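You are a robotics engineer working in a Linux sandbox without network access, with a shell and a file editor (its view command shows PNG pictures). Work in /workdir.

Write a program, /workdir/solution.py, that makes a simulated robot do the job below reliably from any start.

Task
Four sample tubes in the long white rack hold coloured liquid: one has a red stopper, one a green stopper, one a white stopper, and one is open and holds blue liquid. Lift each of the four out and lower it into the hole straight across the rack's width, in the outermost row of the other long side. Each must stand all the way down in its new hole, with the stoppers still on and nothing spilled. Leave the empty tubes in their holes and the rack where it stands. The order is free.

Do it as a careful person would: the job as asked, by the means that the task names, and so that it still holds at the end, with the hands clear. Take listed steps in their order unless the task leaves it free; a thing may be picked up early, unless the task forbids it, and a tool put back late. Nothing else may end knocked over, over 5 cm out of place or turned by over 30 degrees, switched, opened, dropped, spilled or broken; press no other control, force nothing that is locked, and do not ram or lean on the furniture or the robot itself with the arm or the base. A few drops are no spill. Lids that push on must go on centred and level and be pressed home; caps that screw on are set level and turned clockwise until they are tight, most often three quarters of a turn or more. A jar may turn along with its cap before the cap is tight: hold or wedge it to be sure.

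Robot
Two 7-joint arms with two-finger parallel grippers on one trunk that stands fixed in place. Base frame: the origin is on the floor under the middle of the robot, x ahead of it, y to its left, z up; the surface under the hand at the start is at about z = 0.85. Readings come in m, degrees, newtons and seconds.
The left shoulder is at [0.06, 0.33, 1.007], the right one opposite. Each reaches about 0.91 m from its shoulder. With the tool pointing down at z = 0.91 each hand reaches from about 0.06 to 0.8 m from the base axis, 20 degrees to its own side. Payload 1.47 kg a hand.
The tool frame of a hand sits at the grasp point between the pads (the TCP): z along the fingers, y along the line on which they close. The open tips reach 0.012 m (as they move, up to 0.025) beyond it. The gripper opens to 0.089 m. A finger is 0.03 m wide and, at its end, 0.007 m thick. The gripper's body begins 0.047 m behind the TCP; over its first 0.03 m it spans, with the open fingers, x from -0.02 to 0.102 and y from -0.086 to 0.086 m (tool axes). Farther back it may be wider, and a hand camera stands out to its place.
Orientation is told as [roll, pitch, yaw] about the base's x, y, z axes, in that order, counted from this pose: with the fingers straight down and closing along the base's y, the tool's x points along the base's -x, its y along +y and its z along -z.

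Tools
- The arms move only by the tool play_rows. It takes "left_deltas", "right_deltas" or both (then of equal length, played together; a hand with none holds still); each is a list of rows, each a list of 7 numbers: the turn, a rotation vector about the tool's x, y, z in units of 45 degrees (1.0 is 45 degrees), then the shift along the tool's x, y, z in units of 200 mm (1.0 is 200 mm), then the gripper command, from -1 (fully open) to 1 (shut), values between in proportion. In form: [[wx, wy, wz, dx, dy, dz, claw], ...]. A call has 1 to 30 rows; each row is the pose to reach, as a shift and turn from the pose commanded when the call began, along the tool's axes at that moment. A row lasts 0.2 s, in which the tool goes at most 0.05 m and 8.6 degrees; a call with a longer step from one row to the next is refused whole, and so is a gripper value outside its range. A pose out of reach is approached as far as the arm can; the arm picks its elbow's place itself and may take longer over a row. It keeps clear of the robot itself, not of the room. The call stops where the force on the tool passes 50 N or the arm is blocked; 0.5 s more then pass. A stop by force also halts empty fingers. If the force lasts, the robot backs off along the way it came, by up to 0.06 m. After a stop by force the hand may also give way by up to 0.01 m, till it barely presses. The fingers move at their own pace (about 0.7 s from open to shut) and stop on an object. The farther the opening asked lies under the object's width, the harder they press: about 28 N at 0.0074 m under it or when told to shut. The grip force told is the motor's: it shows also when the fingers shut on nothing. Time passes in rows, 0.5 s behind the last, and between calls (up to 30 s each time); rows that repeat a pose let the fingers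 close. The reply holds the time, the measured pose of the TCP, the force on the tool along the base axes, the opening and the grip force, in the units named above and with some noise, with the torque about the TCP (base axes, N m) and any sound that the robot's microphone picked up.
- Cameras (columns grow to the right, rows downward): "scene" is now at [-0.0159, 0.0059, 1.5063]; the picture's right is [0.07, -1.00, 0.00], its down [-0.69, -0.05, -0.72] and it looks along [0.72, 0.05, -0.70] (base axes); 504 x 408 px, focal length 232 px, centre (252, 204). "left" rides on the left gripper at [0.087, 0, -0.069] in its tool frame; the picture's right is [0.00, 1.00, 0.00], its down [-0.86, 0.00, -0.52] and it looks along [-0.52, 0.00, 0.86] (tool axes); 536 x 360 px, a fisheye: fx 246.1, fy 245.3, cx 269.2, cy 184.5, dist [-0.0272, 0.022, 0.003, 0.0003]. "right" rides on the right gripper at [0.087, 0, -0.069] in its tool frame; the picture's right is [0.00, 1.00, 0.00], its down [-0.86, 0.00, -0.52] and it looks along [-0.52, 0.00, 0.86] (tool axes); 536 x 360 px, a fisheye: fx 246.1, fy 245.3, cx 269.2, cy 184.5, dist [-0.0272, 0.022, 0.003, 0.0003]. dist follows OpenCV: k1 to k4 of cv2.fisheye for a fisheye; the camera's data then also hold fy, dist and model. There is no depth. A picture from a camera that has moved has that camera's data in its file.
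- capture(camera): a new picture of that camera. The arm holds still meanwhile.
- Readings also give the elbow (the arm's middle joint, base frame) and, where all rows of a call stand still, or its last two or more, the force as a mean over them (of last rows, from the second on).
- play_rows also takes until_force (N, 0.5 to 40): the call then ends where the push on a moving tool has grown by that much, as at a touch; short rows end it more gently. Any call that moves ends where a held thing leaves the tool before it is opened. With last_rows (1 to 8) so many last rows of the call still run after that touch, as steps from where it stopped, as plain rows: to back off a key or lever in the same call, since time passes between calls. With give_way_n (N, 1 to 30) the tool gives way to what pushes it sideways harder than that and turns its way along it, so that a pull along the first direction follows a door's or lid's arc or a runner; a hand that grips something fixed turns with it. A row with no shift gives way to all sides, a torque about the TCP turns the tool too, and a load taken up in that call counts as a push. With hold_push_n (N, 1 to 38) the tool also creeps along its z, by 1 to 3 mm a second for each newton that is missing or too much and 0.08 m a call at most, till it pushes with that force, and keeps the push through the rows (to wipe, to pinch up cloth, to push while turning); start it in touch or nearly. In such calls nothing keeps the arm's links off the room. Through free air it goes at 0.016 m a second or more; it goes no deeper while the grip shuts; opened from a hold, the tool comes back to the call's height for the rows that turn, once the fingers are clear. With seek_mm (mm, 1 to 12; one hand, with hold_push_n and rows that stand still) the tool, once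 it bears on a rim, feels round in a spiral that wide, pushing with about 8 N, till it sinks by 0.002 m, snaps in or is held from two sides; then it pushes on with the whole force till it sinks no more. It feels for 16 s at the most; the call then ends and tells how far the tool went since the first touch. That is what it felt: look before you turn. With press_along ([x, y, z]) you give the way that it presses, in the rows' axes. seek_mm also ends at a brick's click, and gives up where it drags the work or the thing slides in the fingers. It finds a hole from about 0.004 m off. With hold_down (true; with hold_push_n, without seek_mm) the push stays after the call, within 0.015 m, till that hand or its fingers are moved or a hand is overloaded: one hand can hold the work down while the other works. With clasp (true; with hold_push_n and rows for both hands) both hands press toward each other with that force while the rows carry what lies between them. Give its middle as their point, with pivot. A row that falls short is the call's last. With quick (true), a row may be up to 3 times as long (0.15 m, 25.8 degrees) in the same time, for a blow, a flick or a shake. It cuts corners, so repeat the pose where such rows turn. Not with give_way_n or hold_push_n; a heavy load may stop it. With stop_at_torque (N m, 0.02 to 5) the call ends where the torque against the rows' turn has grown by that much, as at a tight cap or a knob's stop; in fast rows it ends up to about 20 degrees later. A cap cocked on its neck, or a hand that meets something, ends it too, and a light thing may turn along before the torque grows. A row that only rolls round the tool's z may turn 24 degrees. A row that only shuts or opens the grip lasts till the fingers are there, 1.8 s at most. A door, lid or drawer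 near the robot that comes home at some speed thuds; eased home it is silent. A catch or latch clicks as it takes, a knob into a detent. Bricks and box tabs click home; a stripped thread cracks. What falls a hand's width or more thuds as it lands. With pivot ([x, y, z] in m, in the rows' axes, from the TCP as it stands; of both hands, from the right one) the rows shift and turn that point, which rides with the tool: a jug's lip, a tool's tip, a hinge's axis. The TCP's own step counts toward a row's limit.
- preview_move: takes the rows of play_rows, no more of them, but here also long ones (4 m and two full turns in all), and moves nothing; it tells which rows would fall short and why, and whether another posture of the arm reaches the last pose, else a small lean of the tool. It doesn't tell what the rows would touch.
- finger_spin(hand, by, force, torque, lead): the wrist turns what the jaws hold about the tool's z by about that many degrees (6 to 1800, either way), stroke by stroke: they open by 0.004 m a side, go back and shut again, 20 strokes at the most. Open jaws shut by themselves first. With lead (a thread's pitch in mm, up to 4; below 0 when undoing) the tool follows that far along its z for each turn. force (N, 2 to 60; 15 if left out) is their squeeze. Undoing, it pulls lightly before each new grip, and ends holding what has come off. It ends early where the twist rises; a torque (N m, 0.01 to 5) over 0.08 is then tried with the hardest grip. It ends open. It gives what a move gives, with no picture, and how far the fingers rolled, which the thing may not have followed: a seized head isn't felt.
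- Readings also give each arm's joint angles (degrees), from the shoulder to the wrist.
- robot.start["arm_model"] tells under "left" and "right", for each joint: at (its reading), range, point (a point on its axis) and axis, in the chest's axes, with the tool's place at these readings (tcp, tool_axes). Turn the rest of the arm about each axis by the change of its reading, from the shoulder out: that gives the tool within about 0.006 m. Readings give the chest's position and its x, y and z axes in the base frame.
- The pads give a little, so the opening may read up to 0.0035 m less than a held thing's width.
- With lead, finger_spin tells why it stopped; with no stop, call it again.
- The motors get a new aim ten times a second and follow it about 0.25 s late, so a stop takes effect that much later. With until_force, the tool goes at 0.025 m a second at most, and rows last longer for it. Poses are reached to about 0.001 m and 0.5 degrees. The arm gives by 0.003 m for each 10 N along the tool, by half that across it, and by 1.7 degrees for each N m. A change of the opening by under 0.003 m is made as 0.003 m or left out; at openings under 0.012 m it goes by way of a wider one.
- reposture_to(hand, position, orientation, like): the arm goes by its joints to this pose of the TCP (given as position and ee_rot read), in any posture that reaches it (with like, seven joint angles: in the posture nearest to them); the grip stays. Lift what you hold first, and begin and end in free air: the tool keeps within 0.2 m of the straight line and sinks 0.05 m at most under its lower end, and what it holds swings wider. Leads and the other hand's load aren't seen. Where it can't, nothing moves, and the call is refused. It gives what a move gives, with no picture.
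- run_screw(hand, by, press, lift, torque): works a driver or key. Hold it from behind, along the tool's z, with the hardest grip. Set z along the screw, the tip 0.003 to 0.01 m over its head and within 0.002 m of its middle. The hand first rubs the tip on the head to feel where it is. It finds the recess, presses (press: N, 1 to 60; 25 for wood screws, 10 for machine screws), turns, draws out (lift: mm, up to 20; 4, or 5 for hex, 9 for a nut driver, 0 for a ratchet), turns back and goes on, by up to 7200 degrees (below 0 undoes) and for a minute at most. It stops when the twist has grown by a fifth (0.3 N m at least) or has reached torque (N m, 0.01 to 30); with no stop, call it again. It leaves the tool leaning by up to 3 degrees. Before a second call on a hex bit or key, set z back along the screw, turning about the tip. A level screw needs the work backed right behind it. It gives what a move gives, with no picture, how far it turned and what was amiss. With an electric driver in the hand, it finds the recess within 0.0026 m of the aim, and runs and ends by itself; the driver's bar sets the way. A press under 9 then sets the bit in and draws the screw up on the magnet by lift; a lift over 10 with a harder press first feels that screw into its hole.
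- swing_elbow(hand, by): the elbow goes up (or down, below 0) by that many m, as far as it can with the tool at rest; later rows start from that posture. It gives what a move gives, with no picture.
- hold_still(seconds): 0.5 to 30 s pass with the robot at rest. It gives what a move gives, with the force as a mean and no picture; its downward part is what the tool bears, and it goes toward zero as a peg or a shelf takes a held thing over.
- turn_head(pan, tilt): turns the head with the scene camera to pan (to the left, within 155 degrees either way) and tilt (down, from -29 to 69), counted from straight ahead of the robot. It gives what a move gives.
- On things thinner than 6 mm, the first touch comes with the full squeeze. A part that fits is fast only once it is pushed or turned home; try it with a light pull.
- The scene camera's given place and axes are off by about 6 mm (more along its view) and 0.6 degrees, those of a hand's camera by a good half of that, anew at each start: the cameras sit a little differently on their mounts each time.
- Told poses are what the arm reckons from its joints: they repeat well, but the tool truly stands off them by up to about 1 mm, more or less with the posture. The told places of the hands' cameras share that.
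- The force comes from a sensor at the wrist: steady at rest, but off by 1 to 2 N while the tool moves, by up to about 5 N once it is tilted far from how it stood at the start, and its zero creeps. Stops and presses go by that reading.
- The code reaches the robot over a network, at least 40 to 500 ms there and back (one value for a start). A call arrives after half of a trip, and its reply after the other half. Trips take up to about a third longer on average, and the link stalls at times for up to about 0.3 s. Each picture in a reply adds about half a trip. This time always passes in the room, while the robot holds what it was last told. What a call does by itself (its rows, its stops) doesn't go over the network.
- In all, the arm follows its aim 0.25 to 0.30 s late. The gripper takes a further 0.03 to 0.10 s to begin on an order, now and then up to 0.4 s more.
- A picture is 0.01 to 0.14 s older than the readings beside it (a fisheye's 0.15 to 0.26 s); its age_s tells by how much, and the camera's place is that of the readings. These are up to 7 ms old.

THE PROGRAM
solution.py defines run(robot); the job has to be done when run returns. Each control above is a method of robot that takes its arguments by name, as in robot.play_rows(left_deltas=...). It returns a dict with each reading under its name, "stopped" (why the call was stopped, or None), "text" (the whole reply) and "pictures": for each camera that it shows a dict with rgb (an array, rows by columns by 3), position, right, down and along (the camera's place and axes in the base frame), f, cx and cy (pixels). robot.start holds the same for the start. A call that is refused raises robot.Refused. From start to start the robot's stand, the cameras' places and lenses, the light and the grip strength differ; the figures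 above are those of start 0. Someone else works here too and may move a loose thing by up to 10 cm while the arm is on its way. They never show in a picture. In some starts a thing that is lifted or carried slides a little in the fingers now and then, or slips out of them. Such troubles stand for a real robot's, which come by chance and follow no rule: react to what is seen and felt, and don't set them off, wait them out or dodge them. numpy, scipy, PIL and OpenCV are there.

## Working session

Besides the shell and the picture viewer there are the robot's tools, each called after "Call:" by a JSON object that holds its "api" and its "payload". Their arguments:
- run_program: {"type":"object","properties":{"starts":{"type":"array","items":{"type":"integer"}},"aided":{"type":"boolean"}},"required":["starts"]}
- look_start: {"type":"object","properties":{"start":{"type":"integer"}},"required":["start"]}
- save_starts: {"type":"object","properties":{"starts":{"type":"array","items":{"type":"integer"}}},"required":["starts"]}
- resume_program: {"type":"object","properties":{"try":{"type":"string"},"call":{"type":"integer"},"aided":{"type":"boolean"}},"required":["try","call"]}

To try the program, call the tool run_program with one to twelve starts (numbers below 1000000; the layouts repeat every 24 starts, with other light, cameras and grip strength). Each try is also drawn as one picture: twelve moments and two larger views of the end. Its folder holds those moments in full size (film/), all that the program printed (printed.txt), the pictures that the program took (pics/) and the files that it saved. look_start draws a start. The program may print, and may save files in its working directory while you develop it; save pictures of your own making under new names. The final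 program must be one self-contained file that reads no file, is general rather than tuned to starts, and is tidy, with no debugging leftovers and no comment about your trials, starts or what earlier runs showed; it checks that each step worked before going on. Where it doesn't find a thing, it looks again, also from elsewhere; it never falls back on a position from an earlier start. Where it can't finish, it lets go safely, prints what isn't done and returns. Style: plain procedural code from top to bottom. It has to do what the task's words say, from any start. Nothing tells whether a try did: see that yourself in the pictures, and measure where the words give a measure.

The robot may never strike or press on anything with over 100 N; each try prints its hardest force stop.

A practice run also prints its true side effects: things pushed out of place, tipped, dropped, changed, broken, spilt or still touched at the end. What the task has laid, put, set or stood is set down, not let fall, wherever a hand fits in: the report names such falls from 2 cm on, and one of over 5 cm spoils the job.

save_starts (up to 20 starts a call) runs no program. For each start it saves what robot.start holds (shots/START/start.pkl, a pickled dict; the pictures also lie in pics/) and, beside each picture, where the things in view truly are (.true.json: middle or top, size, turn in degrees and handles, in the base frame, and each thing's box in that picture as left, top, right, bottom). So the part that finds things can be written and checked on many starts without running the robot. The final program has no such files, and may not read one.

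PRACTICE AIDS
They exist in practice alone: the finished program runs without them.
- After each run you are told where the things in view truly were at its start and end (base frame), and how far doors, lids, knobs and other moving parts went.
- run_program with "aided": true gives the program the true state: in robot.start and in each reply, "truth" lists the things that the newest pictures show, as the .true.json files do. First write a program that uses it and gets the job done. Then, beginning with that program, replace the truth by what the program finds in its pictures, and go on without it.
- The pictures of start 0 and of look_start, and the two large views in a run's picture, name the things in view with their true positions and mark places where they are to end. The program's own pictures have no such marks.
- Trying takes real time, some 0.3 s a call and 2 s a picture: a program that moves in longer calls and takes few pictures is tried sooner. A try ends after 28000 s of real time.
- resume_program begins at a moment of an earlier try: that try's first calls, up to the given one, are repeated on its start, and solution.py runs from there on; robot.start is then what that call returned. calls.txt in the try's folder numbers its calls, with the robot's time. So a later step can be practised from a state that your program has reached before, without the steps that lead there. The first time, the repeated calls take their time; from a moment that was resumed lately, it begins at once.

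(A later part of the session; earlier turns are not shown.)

Call:
{"api": "run_program", "payload": {"starts": [121,122,123,124,125,126,127,128,129,130,131,132]}}

```text
start 121: the program ran to its end; ended at 244 s after 107 calls; force stops 0; side effects: none; picture: runs/037_start121/film.png
truly, at the start (base frame, m): sample tube middle [0.496, -0.157, 0.937], turned -90.0 degrees; white rack front row hole 15 top [0.432, -0.157, 0.887], turned -90.0 degrees; sample tube middle [0.496, -0.11, 0.937], turned -90.0 degrees; white rack front row hole 12 top [0.432, -0.111, 0.887], turned -90.0 degrees; sample tube middle [0.496, -0.065, 0.937], turned -90.0 degrees; white rack front row hole 9 top [0.431, -0.066, 0.887], turned -90.0 degrees; sample tube middle [0.496, -0.019, 0.937], turned -90.0 degrees; white rack front row hole 6 top [0.431, -0.02, 0.887], turned -90.0 degrees; glass test tube middle [0.432, 0.041, 0.937], turned -90.0 degrees; glass test tube middle [0.432, 0.026, 0.937], turned -90.0 degrees; tube stopper middle [0.496, -0.019, 0.989], turned -90.0 degrees; glass test tube middle [0.432, 0.056, 0.937], turned -90.0 degrees; glass test tube middle [0.453, 0.056, 0.937], turned -90.0 degrees; tube stopper middle [0.496, -0.064, 0.989], turned -90.0 degrees; glass test tube middle [0.475, 0.056, 0.937], turned -90.0 degrees; tube stopper middle [0.496, -0.11, 0.989], turned -90.0 degrees
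truly, at the end (base frame, m): sample tube middle [0.431, -0.157, 0.937], turned -90.0 degrees; white rack front row hole 15 top [0.432, -0.157, 0.887], turned -90.0 degrees; sample tube middle [0.431, -0.111, 0.937], turned -90.0 degrees; white rack front row hole 12 top [0.431, -0.111, 0.887], turned -90.0 degrees; sample tube middle [0.432, -0.065, 0.937], turned -90.0 degrees; white rack front row hole 9 top [0.431, -0.066, 0.887], turned -90.0 degrees; sample tube middle [0.432, -0.019, 0.937], turned -90.0 degrees; white rack front row hole 6 top [0.431, -0.02, 0.887], turned -90.0 degrees; blank tube middle [0.472, 0.376, 0.905], turned -90.0 degrees; glass test tube middle [0.473, 0.401, 0.905], turned -90.0 degrees; tube stopper middle [0.43, -0.111, 0.989], turned -90.0 degrees; glass test tube middle [0.473, 0.427, 0.905], turned -90.0 degrees; glass test tube middle [0.499, 0.375, 0.905], turned -90.0 degrees; glass test tube middle [0.499, 0.401, 0.905], turned -90.0 degrees; glass test tube middle [0.497, 0.427, 0.905], turned -90.0 degrees; glass test tube middle [0.499, 0.453, 0.905], turned -90.0 degrees
All four tubes stand in their new holes.

start 122: the program ran to its end; ended at 233 s after 107 calls; force stops 0; side effects: none; picture: runs/037_start122/film.png
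truly, at the start (base frame, m): sample tube middle [0.496, -0.107, 0.937], turned -90.0 degrees; white rack front row hole 15 top [0.432, -0.107, 0.887], turned -90.0 degrees; sample tube middle [0.496, -0.061, 0.937], turned -90.0 degrees; white rack front row hole 12 top [0.432, -0.061, 0.887], turned -90.0 degrees; sample tube middle [0.496, -0.015, 0.937], turned -90.0 degrees; white rack front row hole 9 top [0.431, -0.016, 0.887], turned -90.0 degrees; sample tube middle [0.496, 0.031, 0.937], turned -90.0 degrees; white rack front row hole 6 top [0.431, 0.03, 0.887], turned -90.0 degrees; glass test tube middle [0.432, 0.106, 0.937], turned -90.0 degrees; glass test tube middle [0.432, 0.091, 0.937], turned -90.0 degrees; glass test tube middle [0.432, 0.076, 0.937], turned -90.0 degrees; glass test tube middle [0.453, 0.106, 0.937], turned -90.0 degrees; tube stopper middle [0.496, 0.031, 0.989], turned -90.0 degrees; glass test tube middle [0.475, 0.106, 0.937], turned -90.0 degrees; glass test tube middle [0.497, 0.106, 0.937], turned -90.0 degrees; glass test tube middle [0.497, 0.091, 0.937], turned -90.0 degrees
truly, at the end (base frame, m): sample tube middle [0.431, -0.106, 0.937], turned -89.0 degrees; white rack front row hole 15 top [0.431, -0.107, 0.887], turned -90.0 degrees; sample tube middle [0.431, -0.061, 0.937], turned -90.0 degrees; white rack front row hole 12 top [0.431, -0.061, 0.887], turned -90.0 degrees; sample tube middle [0.431, -0.016, 0.937], turned -90.0 degrees; white rack front row hole 9 top [0.431, -0.016, 0.887], turned -90.0 degrees; sample tube middle [0.43, 0.03, 0.937], turned -90.0 degrees; white rack front row hole 6 top [0.431, 0.03, 0.887], turned -90.0 degrees; blank tube middle [0.472, 0.426, 0.905], turned -90.0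 degrees; glass test tube middle [0.473, 0.451, 0.905], turned -90.0 degrees; glass test tube middle [0.499, 0.424, 0.905], turned -90.0 degrees; glass test tube middle [0.473, 0.477, 0.905], turned -90.0 degrees; glass test tube middle [0.499, 0.451, 0.905], turned -90.0 degrees; glass test tube middle [0.497, 0.477, 0.905], turned -90.0 degrees; glass test tube middle [0.499, 0.503, 0.905], turned -90.0 degrees; controller power switch middle [0.487, -0.544, 0.913], turned to -9.0 degrees (shut -9.0, open 9.0)
truly, parts that move: controller power switch turns from -9 (shut) to 9 (open) degrees: -9 at the start, -9 to -9 on the way, -9 at the end
All four tubes stand in their new holes.

start 123: the program ran to its end; ended at 210 s after 107 calls; force stops 0; side effects: none; picture: runs/037_start123/film.png
truly, at the start (base frame, m): sample tube middle [0.496, -0.057, 0.937], turned -90.0 degrees; white rack front row hole 15 top [0.432, -0.057, 0.887], turned -90.0 degrees; sample tube middle [0.496, -0.011, 0.937], turned -90.0 degrees; white rack front row hole 12 top [0.432, -0.011, 0.887], turned -90.0 degrees; sample tube middle [0.496, 0.035, 0.937], turned -90.0 degrees; white rack front row hole 9 top [0.431, 0.034, 0.887], turned -90.0 degrees; sample tube middle [0.496, 0.081, 0.937], turned -90.0 degrees; white rack front row hole 6 top [0.431, 0.08, 0.887], turned -90.0 degrees; tube stopper middle [0.496, 0.081, 0.989], turned -90.0 degrees; glass test tube middle [0.432, 0.156, 0.937], turned -90.0 degrees; glass test tube middle [0.432, 0.141, 0.937], turned -90.0 degrees; tube stopper middle [0.496, 0.036, 0.989], turned -90.0 degrees; glass test tube middle [0.432, 0.126, 0.937], turned -90.0 degrees; tube stopper middle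 [0.496, -0.01, 0.989], turned -90.0 degrees; glass test tube middle [0.453, 0.156, 0.937], turned -90.0 degrees; glass test tube middle [0.475, 0.156, 0.937], turned -90.0 degrees
truly, at the end (base frame, m): sample tube middle [0.431, -0.057, 0.937], turned -108.0 degrees; white rack front row hole 15 top [0.431, -0.057, 0.887], turned -90.0 degrees; sample tube middle [0.431, -0.012, 0.937], turned -90.0 degrees; white rack front row hole 12 top [0.431, -0.011, 0.887], turned -90.0 degrees; sample tube middle [0.431, 0.034, 0.937], turned -99.0 degrees; white rack front row hole 9 top [0.431, 0.034, 0.887], turned -90.0 degrees; sample tube middle [0.431, 0.08, 0.937], turned -90.0 degrees; white rack front row hole 6 top [0.431, 0.08, 0.887], turned -90.0 degrees; glass test tube middle [0.432, 0.156, 0.937], turned -90.0 degrees; blank tube middle [0.472, 0.476, 0.905], turned -90.0 degrees; controller power switch middle [0.487, -0.494, 0.913], turned to -9.0 degrees (shut -9.0, open 9.0); glass test tube middle [0.453, 0.156, 0.937], turned -90.0 degrees; glass test tube middle [0.432, 0.141, 0.937], turned -90.0 degrees; tube stopper middle [0.429, 0.081, 0.989], turned -90.0 degrees; glass test tube middle [0.499, 0.474, 0.905], turned -90.0 degrees; glass test tube middle [0.475, 0.156, 0.937], turned -90.0 degrees
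truly, parts that move: controller power switch turns from -9 (shut) to 9 (open) degrees: -9 at the start, -9 to -9 on the way, -9 at the end
All four tubes stand in their new holes.

start 124: the program ran to its end; ended at 222 s after 107 calls; force stops 0; side effects: none; picture: runs/037_start124/film.png
truly, at the start (base frame, m): sample tube middle [0.496, -0.157, 0.937], turned -90.0 degrees; white rack front row hole 15 top [0.432, -0.157, 0.887], turned -90.0 degrees; sample tube middle [0.496, -0.11, 0.937], turned -90.0 degrees; white rack front row hole 12 top [0.432, -0.111, 0.887], turned -90.0 degrees; sample tube middle [0.496, -0.065, 0.937], turned -90.0 degrees; white rack front row hole 9 top [0.431, -0.066, 0.887], turned -90.0 degrees; sample tube middle [0.496, -0.019, 0.937], turned -90.0 degrees; white rack front row hole 6 top [0.431, -0.02, 0.887], turned -90.0 degrees; glass test tube middle [0.432, 0.056, 0.937], turned -90.0 degrees; glass test tube middle [0.432, 0.041, 0.937], turned -90.0 degrees; tube stopper middle [0.496, -0.019, 0.989], turned -90.0 degrees; glass test tube middle [0.453, 0.056, 0.937], turned -90.0 degrees; glass test tube middle [0.432, 0.026, 0.937], turned -90.0 degrees; glass test tube middle [0.475, 0.056, 0.937], turned -90.0 degrees; glass test tube middle [0.497, 0.057, 0.937], turned -90.0 degrees; glass test tube middle [0.497, 0.041, 0.937], turned -90.0 degrees
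truly, at the end (base frame, m): sample tube middle [0.431, -0.157, 0.937], turned -89.0 degrees; white rack front row hole 15 top [0.432, -0.157, 0.887], turned -90.0 degrees; sample tube middle [0.431, -0.111, 0.937], turned -90.0 degrees; white rack front row hole 12 top [0.432, -0.111, 0.887], turned -90.0 degrees; sample tube middle [0.431, -0.065, 0.937], turned -90.0 degrees; white rack front row hole 9 top [0.431, -0.066, 0.887], turned -90.0 degrees; sample tube middle [0.432, -0.021, 0.937], turned -90.0 degrees; white rack front row hole 6 top [0.431, -0.02, 0.887], turned -90.0 degrees; blank tube middle [0.472, 0.376, 0.905], turned -90.0 degrees; glass test tube middle [0.473, 0.401, 0.905], turned -90.0 degrees; tube stopper middle [0.43, -0.111, 0.989], turned -90.0 degrees; glass test tube middle [0.473, 0.427, 0.905], turned -90.0 degrees; glass test tube middle [0.499, 0.375, 0.905], turned -90.0 degrees; glass test tube middle [0.499, 0.401, 0.905], turned -90.0 degrees; glass test tube middle [0.497, 0.427, 0.905], turned -90.0 degrees; glass test tube middle [0.499, 0.453, 0.905], turned -90.0 degrees
All four tubes stand in their new holes.

start 125: the program ran to its end; ended at 224 s after 107 calls; force stops 0; side effects: none; picture: runs/037_start125/film.png
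truly, at the start (base frame, m): sample tube middle [0.496, -0.107, 0.937], turned -90.0 degrees; white rack front row hole 15 top [0.432, -0.107, 0.887], turned -90.0 degrees; sample tube middle [0.496, -0.061, 0.937], turned -90.0 degrees; white rack front row hole 12 top [0.432, -0.061, 0.887], turned -90.0 degrees; sample tube middle [0.496, -0.015, 0.937], turned -90.0 degrees; white rack front row hole 9 top [0.431, -0.016, 0.887], turned -90.0 degrees; sample tube middle [0.496, 0.031, 0.937], turned -90.0 degrees; white rack front row hole 6 top [0.431, 0.03, 0.887], turned -90.0 degrees; tube stopper middle [0.496, 0.031, 0.989], turned -90.0 degrees; glass test tube middle [0.432, 0.106, 0.937], turned -90.0 degrees; glass test tube middle [0.432, 0.091, 0.937], turned -90.0 degrees; glass test tube middle [0.432, 0.076, 0.937], turned -90.0 degrees; glass test tube middle [0.453, 0.106, 0.937], turned -90.0 degrees; tube stopper middle [0.496, -0.06, 0.989], turned -90.0 degrees; glass test tube middle [0.475, 0.106, 0.937], turned -90.0 degrees; tube stopper middle [0.496, -0.014, 0.989], turned -90.0 degrees
truly, at the end (base frame, m): sample tube middle [0.429, -0.108, 0.937], turned -89.0 degrees; white rack front row hole 15 top [0.43, -0.108, 0.887], turned -90.0 degrees; sample tube middle [0.429, -0.063, 0.937], turned -90.0 degrees; white rack front row hole 12 top [0.43, -0.063, 0.887], turned -90.0 degrees; sample tube middle [0.431, -0.017, 0.937], turned -91.0 degrees; white rack front row hole 9 top [0.43, -0.017, 0.887], turned -90.0 degrees; sample tube middle [0.431, 0.028, 0.937], turned -105.0 degrees; white rack front row hole 6 top [0.43, 0.029, 0.887], turned -90.0 degrees; blank tube middle [0.472, 0.426, 0.905], turned -90.0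 degrees; glass test tube middle [0.473, 0.451, 0.905], turned -90.0 degrees; glass test tube middle [0.499, 0.424, 0.905], turned -90.0 degrees; glass test tube middle [0.473, 0.477, 0.905], turned -90.0 degrees; glass test tube middle [0.499, 0.451, 0.905], turned -90.0 degrees; glass test tube middle [0.497, 0.477, 0.905], turned -90.0 degrees; glass test tube middle [0.499, 0.503, 0.905], turned -90.0 degrees; tube stopper middle [0.428, -0.064, 0.989], turned -90.0 degrees
All four tubes stand in their new holes.

start 126: the program ran to its end; ended at 244 s after 107 calls; force stops 0; side effects: none; picture: runs/037_start126/film.png
truly, at the start (base frame, m): sample tube middle [0.496, -0.057, 0.937], turned -90.0 degrees; white rack front row hole 15 top [0.432, -0.057, 0.887], turned -90.0 degrees; sample tube middle [0.496, -0.011, 0.937], turned -90.0 degrees; white rack front row hole 12 top [0.432, -0.011, 0.887], turned -90.0 degrees; sample tube middle [0.496, 0.035, 0.937], turned -90.0 degrees; white rack front row hole 9 top [0.431, 0.034, 0.887], turned -90.0 degrees; sample tube middle [0.496, 0.081, 0.937], turned -90.0 degrees; white rack front row hole 6 top [0.431, 0.08, 0.887], turned -90.0 degrees; tube stopper middle [0.496, -0.01, 0.989], turned -90.0 degrees; tube stopper middle [0.496, 0.081, 0.989], turned -90.0 degrees; tube stopper middle [0.496, 0.036, 0.989], turned -90.0 degrees; glass test tube middle [0.432, 0.156, 0.937], turned -90.0 degrees; glass test tube middle [0.432, 0.141, 0.937], turned -90.0 degrees; glass test tube middle [0.432, 0.126, 0.937], turned -90.0 degrees; glass test tube middle [0.453, 0.156, 0.937], turned -90.0 degrees; glass test tube middle [0.475, 0.156, 0.937], turned -90.0 degrees
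truly, at the end (base frame, m): sample tube middle [0.431, -0.057, 0.937], turned -90.0 degrees; white rack front row hole 15 top [0.432, -0.057, 0.887], turned -90.0 degrees; sample tube middle [0.432, -0.012, 0.937], turned -90.0 degrees; white rack front row hole 12 top [0.432, -0.011, 0.887], turned -90.0 degrees; sample tube middle [0.431, 0.034, 0.937], turned -90.0 degrees; white rack front row hole 9 top [0.431, 0.034, 0.887], turned -90.0 degrees; sample tube middle [0.431, 0.08, 0.937], turned -90.0 degrees; white rack front row hole 6 top [0.431, 0.08, 0.887], turned -90.0 degrees; blank tube middle [0.472, 0.476, 0.905], turned -90.0 degrees; glass test tube middle [0.432, 0.156, 0.937], turned -90.0 degrees; controller power switch middle [0.487, -0.494, 0.913], turned to -9.0 degrees (shut -9.0, open 9.0); glass test tube middle [0.453, 0.156, 0.937], turned -90.0 degrees; glass test tube middle [0.432, 0.141, 0.937], turned -90.0 degrees; tube stopper middle [0.429, 0.081, 0.989], turned -90.0 degrees; glass test tube middle [0.499, 0.474, 0.905], turned -90.0 degrees; glass test tube middle [0.475, 0.156, 0.937], turned -90.0 degrees
truly, parts that move: controller power switch turns from -9 (shut) to 9 (open) degrees: -9 at the start, -9 to -9 on the way, -9 at the end
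All four tubes stand in their new holes.

start 127: the program ran to its end; ended at 245 s after 108 calls; force stops 0; side effects: none; picture: runs/037_start127/film.png
truly, at the start (base frame, m): sample tube middle [0.496, -0.157, 0.937], turned -90.0 degrees; white rack front row hole 15 top [0.432, -0.157, 0.887], turned -90.0 degrees; sample tube middle [0.496, -0.11, 0.937], turned -90.0 degrees; white rack front row hole 12 top [0.432, -0.111, 0.887], turned -90.0 degrees; sample tube middle [0.496, -0.065, 0.937], turned -90.0 degrees; white rack front row hole 9 top [0.431, -0.066, 0.887], turned -90.0 degrees; sample tube middle [0.496, -0.019, 0.937], turned -90.0 degrees; white rack front row hole 6 top [0.431, -0.02, 0.887], turned -90.0 degrees; tube stopper middle [0.496, -0.019, 0.989], turned -90.0 degrees; tube stopper middle [0.496, -0.064, 0.989], turned -90.0 degrees; glass test tube middle [0.453, 0.056, 0.937], turned -90.0 degrees; glass test tube middle [0.475, 0.056, 0.937], turned -90.0 degrees; glass test tube middle [0.432, 0.056, 0.937], turned -90.0 degrees; glass test tube middle [0.432, 0.041, 0.937], turned -90.0 degrees; glass test tube middle [0.497, 0.057, 0.937], turned -90.0 degrees; glass test tube middle [0.497, 0.041, 0.937], turned -90.0 degrees
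truly, at the end (base frame, m): sample tube middle [0.429, -0.158, 0.937], turned -89.0 degrees; white rack front row hole 15 top [0.43, -0.158, 0.887], turned -90.0 degrees; sample tube middle [0.429, -0.112, 0.937], turned -91.0 degrees; white rack front row hole 12 top [0.43, -0.112, 0.887], turned -90.0 degrees; sample tube middle [0.429, -0.066, 0.937], turned -87.0 degrees; white rack front row hole 9 top [0.429, -0.066, 0.887], turned -90.0 degrees; sample tube middle [0.428, -0.021, 0.937], turned -90.0 degrees; white rack front row hole 6 top [0.429, -0.021, 0.887], turned -90.0 degrees; blank tube middle [0.472, 0.376, 0.905], turned -90.0 degrees; glass test tube middle [0.473, 0.401, 0.905], turned -90.0 degrees; tube stopper middle [0.428, -0.112, 0.989], turned -91.0 degrees; glass test tube middle [0.473, 0.427, 0.905], turned -90.0 degrees; glass test tube middle [0.499, 0.375, 0.905], turned -90.0 degrees; glass test tube middle [0.499, 0.401, 0.905], turned -90.0 degrees; glass test tube middle [0.497, 0.427, 0.905], turned -90.0 degrees; glass test tube middle [0.499, 0.453, 0.905], turned -90.0 degrees
All four tubes stand in their new holes.

start 128: the program ran to its end; ended at 221 s after 108 calls; force stops 0; side effects: none; picture: runs/037_start128/film.png
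truly, at the start (base frame, m): sample tube middle [0.496, -0.107, 0.937], turned -90.0 degrees; white rack front row hole 15 top [0.432, -0.107, 0.887], turned -90.0 degrees; sample tube middle [0.496, -0.061, 0.937], turned -90.0 degrees; white rack front row hole 12 top [0.432, -0.061, 0.887], turned -90.0 degrees; sample tube middle [0.496, -0.015, 0.937], turned -90.0 degrees; white rack front row hole 9 top [0.431, -0.016, 0.887], turned -90.0 degrees; sample tube middle [0.496, 0.031, 0.937], turned -90.0 degrees; white rack front row hole 6 top [0.431, 0.03, 0.887], turned -90.0 degrees; glass test tube middle [0.432, 0.106, 0.937], turned -90.0 degrees; glass test tube middle [0.432, 0.091, 0.937], turned -90.0 degrees; glass test tube middle [0.432, 0.076, 0.937], turned -90.0 degrees; glass test tube middle [0.453, 0.106, 0.937], turned -90.0 degrees; tube stopper middle [0.496, 0.031, 0.989], turned -90.0 degrees; glass test tube middle [0.475, 0.106, 0.937], turned -90.0 degrees; glass test tube middle [0.497, 0.106, 0.937], turned -90.0 degrees; glass test tube middle [0.497, 0.091, 0.937], turned -90.0 degrees
truly, at the end (base frame, m): sample tube middle [0.43, -0.107, 0.937], turned -90.0 degrees; white rack front row hole 15 top [0.431, -0.107, 0.887], turned -90.0 degrees; sample tube middle [0.431, -0.061, 0.937], turned -78.0 degrees; white rack front row hole 12 top [0.431, -0.061, 0.887], turned -90.0 degrees; sample tube middle [0.43, -0.015, 0.937], turned -90.0 degrees; white rack front row hole 9 top [0.43, -0.016, 0.887], turned -90.0 degrees; sample tube middle [0.43, 0.031, 0.937], turned -107.0 degrees; white rack front row hole 6 top [0.43, 0.03, 0.887], turned -90.0 degrees; blank tube middle [0.472, 0.426, 0.905], turned -90.0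 degrees; glass test tube middle [0.473, 0.451, 0.905], turned -90.0 degrees; glass test tube middle [0.499, 0.424, 0.905], turned -90.0 degrees; glass test tube middle [0.473, 0.477, 0.905], turned -90.0 degrees; glass test tube middle [0.499, 0.451, 0.905], turned -90.0 degrees; glass test tube middle [0.497, 0.477, 0.905], turned -90.0 degrees; glass test tube middle [0.499, 0.503, 0.905], turned -90.0 degrees; controller power switch middle [0.487, -0.544, 0.913], turned to -9.0 degrees (shut -9.0, open 9.0)
truly, parts that move: controller power switch turns from -9 (shut) to 9 (open) degrees: -9 at the start, -9 to -9 on the way, -9 at the end
All four tubes stand in their new holes.

start 129: the program ran to its end; ended at 244 s after 107 calls; force stops 0; side effects: none; picture: runs/037_start129/film.png
truly, at the start (base frame, m): sample tube middle [0.496, -0.057, 0.937], turned -90.0 degrees; white rack front row hole 15 top [0.432, -0.057, 0.887], turned -90.0 degrees; sample tube middle [0.496, -0.011, 0.937], turned -90.0 degrees; white rack front row hole 12 top [0.432, -0.011, 0.887], turned -90.0 degrees; sample tube middle [0.496, 0.035, 0.937], turned -90.0 degrees; white rack front row hole 9 top [0.431, 0.034, 0.887], turned -90.0 degrees; sample tube middle [0.496, 0.081, 0.937], turned -90.0 degrees; white rack front row hole 6 top [0.431, 0.08, 0.887], turned -90.0 degrees; tube stopper middle [0.496, 0.081, 0.989], turned -90.0 degrees; tube stopper middle [0.496, -0.01, 0.989], turned -90.0 degrees; glass test tube middle [0.432, 0.156, 0.937], turned -90.0 degrees; glass test tube middle [0.432, 0.141, 0.937], turned -90.0 degrees; glass test tube middle [0.432, 0.126, 0.937], turned -90.0 degrees; glass test tube middle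 [0.453, 0.156, 0.937], turned -90.0 degrees; tube stopper middle [0.496, 0.036, 0.989], turned -90.0 degrees; glass test tube middle [0.475, 0.156, 0.937], turned -90.0 degrees
truly, at the end (base frame, m): sample tube middle [0.431, -0.058, 0.937], turned -89.0 degrees; white rack front row hole 15 top [0.432, -0.057, 0.887], turned -90.0 degrees; sample tube middle [0.431, -0.012, 0.937], turned -90.0 degrees; white rack front row hole 12 top [0.431, -0.011, 0.887], turned -90.0 degrees; sample tube middle [0.431, 0.034, 0.937], turned -90.0 degrees; white rack front row hole 9 top [0.431, 0.034, 0.887], turned -90.0 degrees; sample tube middle [0.432, 0.079, 0.937], turned -90.0 degrees; white rack front row hole 6 top [0.431, 0.08, 0.887], turned -90.0 degrees; glass test tube middle [0.432, 0.156, 0.937], turned -90.0 degrees; blank tube middle [0.472, 0.476, 0.905], turned -90.0 degrees; controller power switch middle [0.487, -0.494, 0.913], turned to -9.0 degrees (shut -9.0, open 9.0); glass test tube middle [0.453, 0.156, 0.937], turned -90.0 degrees; glass test tube middle [0.432, 0.141, 0.937], turned -90.0 degrees; glass test tube middle [0.499, 0.474, 0.905], turned -90.0 degrees; tube stopper middle [0.432, 0.079, 0.989], turned -90.0 degrees; glass test tube middle [0.475, 0.156, 0.937], turned -90.0 degrees
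truly, parts that move: controller power switch turns from -9 (shut) to 9 (open) degrees: -9 at the start, -9 to -9 on the way, -9 at the end
All four tubes stand in their new holes.

start 130: the program ran to its end; ended at 219 s after 107 calls; force stops 0; side effects: none; picture: runs/037_start130/film.png
truly, at the start (base frame, m): sample tube middle [0.496, -0.157, 0.937], turned -90.0 degrees; white rack front row hole 15 top [0.432, -0.157, 0.887], turned -90.0 degrees; sample tube middle [0.496, -0.111, 0.937], turned -90.0 degrees; white rack front row hole 12 top [0.432, -0.111, 0.887], turned -90.0 degrees; sample tube middle [0.496, -0.065, 0.937], turned -90.0 degrees; white rack front row hole 9 top [0.431, -0.066, 0.887], turned -90.0 degrees; sample tube middle [0.496, -0.019, 0.937], turned -90.0 degrees; white rack front row hole 6 top [0.431, -0.02, 0.887], turned -90.0 degrees; tube stopper middle [0.496, -0.019, 0.989], turned -90.0 degrees; tube stopper middle [0.496, -0.11, 0.989], turned -90.0 degrees; glass test tube middle [0.432, 0.056, 0.937], turned -90.0 degrees; glass test tube middle [0.432, 0.041, 0.937], turned -90.0 degrees; tube stopper middle [0.496, -0.064, 0.989], turned -90.0 degrees; glass test tube middle [0.432, 0.026, 0.937], turned -90.0 degrees; glass test tube middle [0.453, 0.056, 0.937], turned -90.0 degrees; glass test tube middle [0.475, 0.056, 0.937], turned -90.0 degrees
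truly, at the end (base frame, m): sample tube middle [0.431, -0.157, 0.937], turned -89.0 degrees; white rack front row hole 15 top [0.432, -0.157, 0.887], turned -90.0 degrees; sample tube middle [0.431, -0.112, 0.937], turned -90.0 degrees; white rack front row hole 12 top [0.431, -0.111, 0.887], turned -90.0 degrees; sample tube middle [0.431, -0.065, 0.937], turned -90.0 degrees; white rack front row hole 9 top [0.431, -0.066, 0.887], turned -90.0 degrees; sample tube middle [0.431, -0.021, 0.937], turned -90.0 degrees; white rack front row hole 6 top [0.431, -0.02, 0.887], turned -90.0 degrees; blank tube middle [0.472, 0.376, 0.905], turned -90.0 degrees; glass test tube middle [0.473, 0.401, 0.905], turned -90.0 degrees; tube stopper middle [0.431, -0.112, 0.989], turned -90.0 degrees; glass test tube middle [0.473, 0.427, 0.905], turned -90.0 degrees; glass test tube middle [0.499, 0.374, 0.905], turned -90.0 degrees; glass test tube middle [0.499, 0.401, 0.905], turned -90.0 degrees; glass test tube middle [0.497, 0.427, 0.905], turned -90.0 degrees; glass test tube middle [0.499, 0.453, 0.905], turned -90.0 degrees
All four tubes stand in their new holes.

start 131: the program ran to its end; ended at 220 s after 111 calls; force stops 0; side effects: none; picture: runs/037_start131/film.png
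truly, at the start (base frame, m): sample tube middle [0.496, -0.107, 0.937], turned -90.0 degrees; white rack front row hole 15 top [0.432, -0.107, 0.887], turned -90.0 degrees; sample tube middle [0.496, -0.061, 0.937], turned -90.0 degrees; white rack front row hole 12 top [0.432, -0.061, 0.887], turned -90.0 degrees; sample tube middle [0.496, -0.015, 0.937], turned -90.0 degrees; white rack front row hole 9 top [0.431, -0.016, 0.887], turned -90.0 degrees; sample tube middle [0.496, 0.031, 0.937], turned -90.0 degrees; white rack front row hole 6 top [0.431, 0.03, 0.887], turned -90.0 degrees; glass test tube middle [0.432, 0.106, 0.937], turned -90.0 degrees; glass test tube middle [0.432, 0.091, 0.937], turned -90.0 degrees; tube stopper middle [0.496, 0.031, 0.989], turned -90.0 degrees; glass test tube middle [0.432, 0.076, 0.937], turned -90.0 degrees; glass test tube middle [0.453, 0.106, 0.937], turned -90.0 degrees; glass test tube middle [0.475, 0.106, 0.937], turned -90.0 degrees; glass test tube middle [0.497, 0.106, 0.937], turned -90.0 degrees; tube stopper middle [0.496, -0.014, 0.989], turned -90.0 degrees
truly, at the end (base frame, m): sample tube middle [0.431, -0.107, 0.937], turned -89.0 degrees; white rack front row hole 15 top [0.432, -0.107, 0.887], turned -90.0 degrees; sample tube middle [0.431, -0.061, 0.937], turned -90.0 degrees; white rack front row hole 12 top [0.432, -0.061, 0.887], turned -90.0 degrees; sample tube middle [0.431, -0.016, 0.937], turned -90.0 degrees; white rack front row hole 9 top [0.431, -0.016, 0.887], turned -90.0 degrees; sample tube middle [0.431, 0.029, 0.937], turned -101.0 degrees; white rack front row hole 6 top [0.431, 0.03, 0.887], turned -90.0 degrees; blank tube middle [0.472, 0.426, 0.905], turned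 -90.0 degrees; glass test tube middle [0.473, 0.451, 0.905], turned -90.0 degrees; glass test tube middle [0.499, 0.424, 0.905], turned -90.0 degrees; glass test tube middle [0.473, 0.477, 0.905], turned -90.0 degrees; glass test tube middle [0.499, 0.451, 0.905], turned -90.0 degrees; glass test tube middle [0.497, 0.477, 0.905], turned -90.0 degrees; glass test tube middle [0.499, 0.503, 0.905], turned -90.0 degrees; controller power switch middle [0.487, -0.544, 0.913], turned to -9.0 degrees (shut -9.0, open 9.0)
truly, parts that move: controller power switch turns from -9 (shut) to 9 (open) degrees: -9 at the start, -9 to -9 on the way, -9 at the end
183.0 watch True slide 10.5 [ -0.18  -0.69 102.06]
All four tubes stand in their new holes.

start 132: the program ran to its end; ended at 236 s after 108 calls; force stops 0; side effects: none; picture: runs/037_start132/film.png
truly, at the start (base frame, m): sample tube middle [0.496, -0.057, 0.937], turned -90.0 degrees; white rack front row hole 15 top [0.432, -0.057, 0.887], turned -90.0 degrees; sample tube middle [0.496, -0.011, 0.937], turned -90.0 degrees; white rack front row hole 12 top [0.432, -0.011, 0.887], turned -90.0 degrees; sample tube middle [0.496, 0.035, 0.937], turned -90.0 degrees; white rack front row hole 9 top [0.431, 0.034, 0.887], turned -90.0 degrees; sample tube middle [0.496, 0.081, 0.937], turned -90.0 degrees; white rack front row hole 6 top [0.431, 0.08, 0.887], turned -90.0 degrees; tube stopper middle [0.496, 0.081, 0.989], turned -90.0 degrees; glass test tube middle [0.432, 0.156, 0.937], turned -90.0 degrees; glass test tube middle [0.432, 0.141, 0.937], turned -90.0 degrees; glass test tube middle [0.432, 0.126, 0.937], turned -90.0 degrees; glass test tube middle [0.453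, 0.156, 0.937], turned -90.0 degrees; tube stopper middle [0.496, 0.036, 0.989], turned -90.0 degrees; glass test tube middle [0.475, 0.156, 0.937], turned -90.0 degrees; glass test tube middle [0.497, 0.156, 0.937], turned -90.0 degrees
truly, at the end (base frame, m): sample tube middle [0.431, -0.058, 0.937], turned -88.0 degrees; white rack front row hole 15 top [0.431, -0.057, 0.887], turned -90.0 degrees; sample tube middle [0.432, -0.012, 0.937], turned -90.0 degrees; white rack front row hole 12 top [0.431, -0.012, 0.887], turned -90.0 degrees; sample tube middle [0.431, 0.034, 0.937], turned -90.0 degrees; white rack front row hole 9 top [0.431, 0.034, 0.887], turned -90.0 degrees; sample tube middle [0.43, 0.079, 0.937], turned -108.0 degrees; white rack front row hole 6 top [0.43, 0.08, 0.887], turned -90.0 degrees; glass test tube middle [0.429, 0.156, 0.937], turned -90.0 degrees; blank tube middle [0.472, 0.476, 0.905], turned -90.0 degrees; controller power switch middle [0.487, -0.494, 0.913], turned to -9.0 degrees (shut -9.0, open 9.0); glass test tube middle [0.451, 0.156, 0.937], turned -90.0 degrees; glass test tube middle [0.429, 0.141, 0.937], turned -90.0 degrees; glass test tube middle [0.499, 0.474, 0.905], turned -90.0 degrees; tube stopper middle [0.429, 0.078, 0.989], turned -108.0 degrees; glass test tube middle [0.472, 0.156, 0.937], turned -90.0 degrees
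truly, parts that move: controller power switch turns from -9 (shut) to 9 (open) degrees: -9 at the start, -9 to -9 on the way, -9 at the end
All four tubes stand in their new holes.
```

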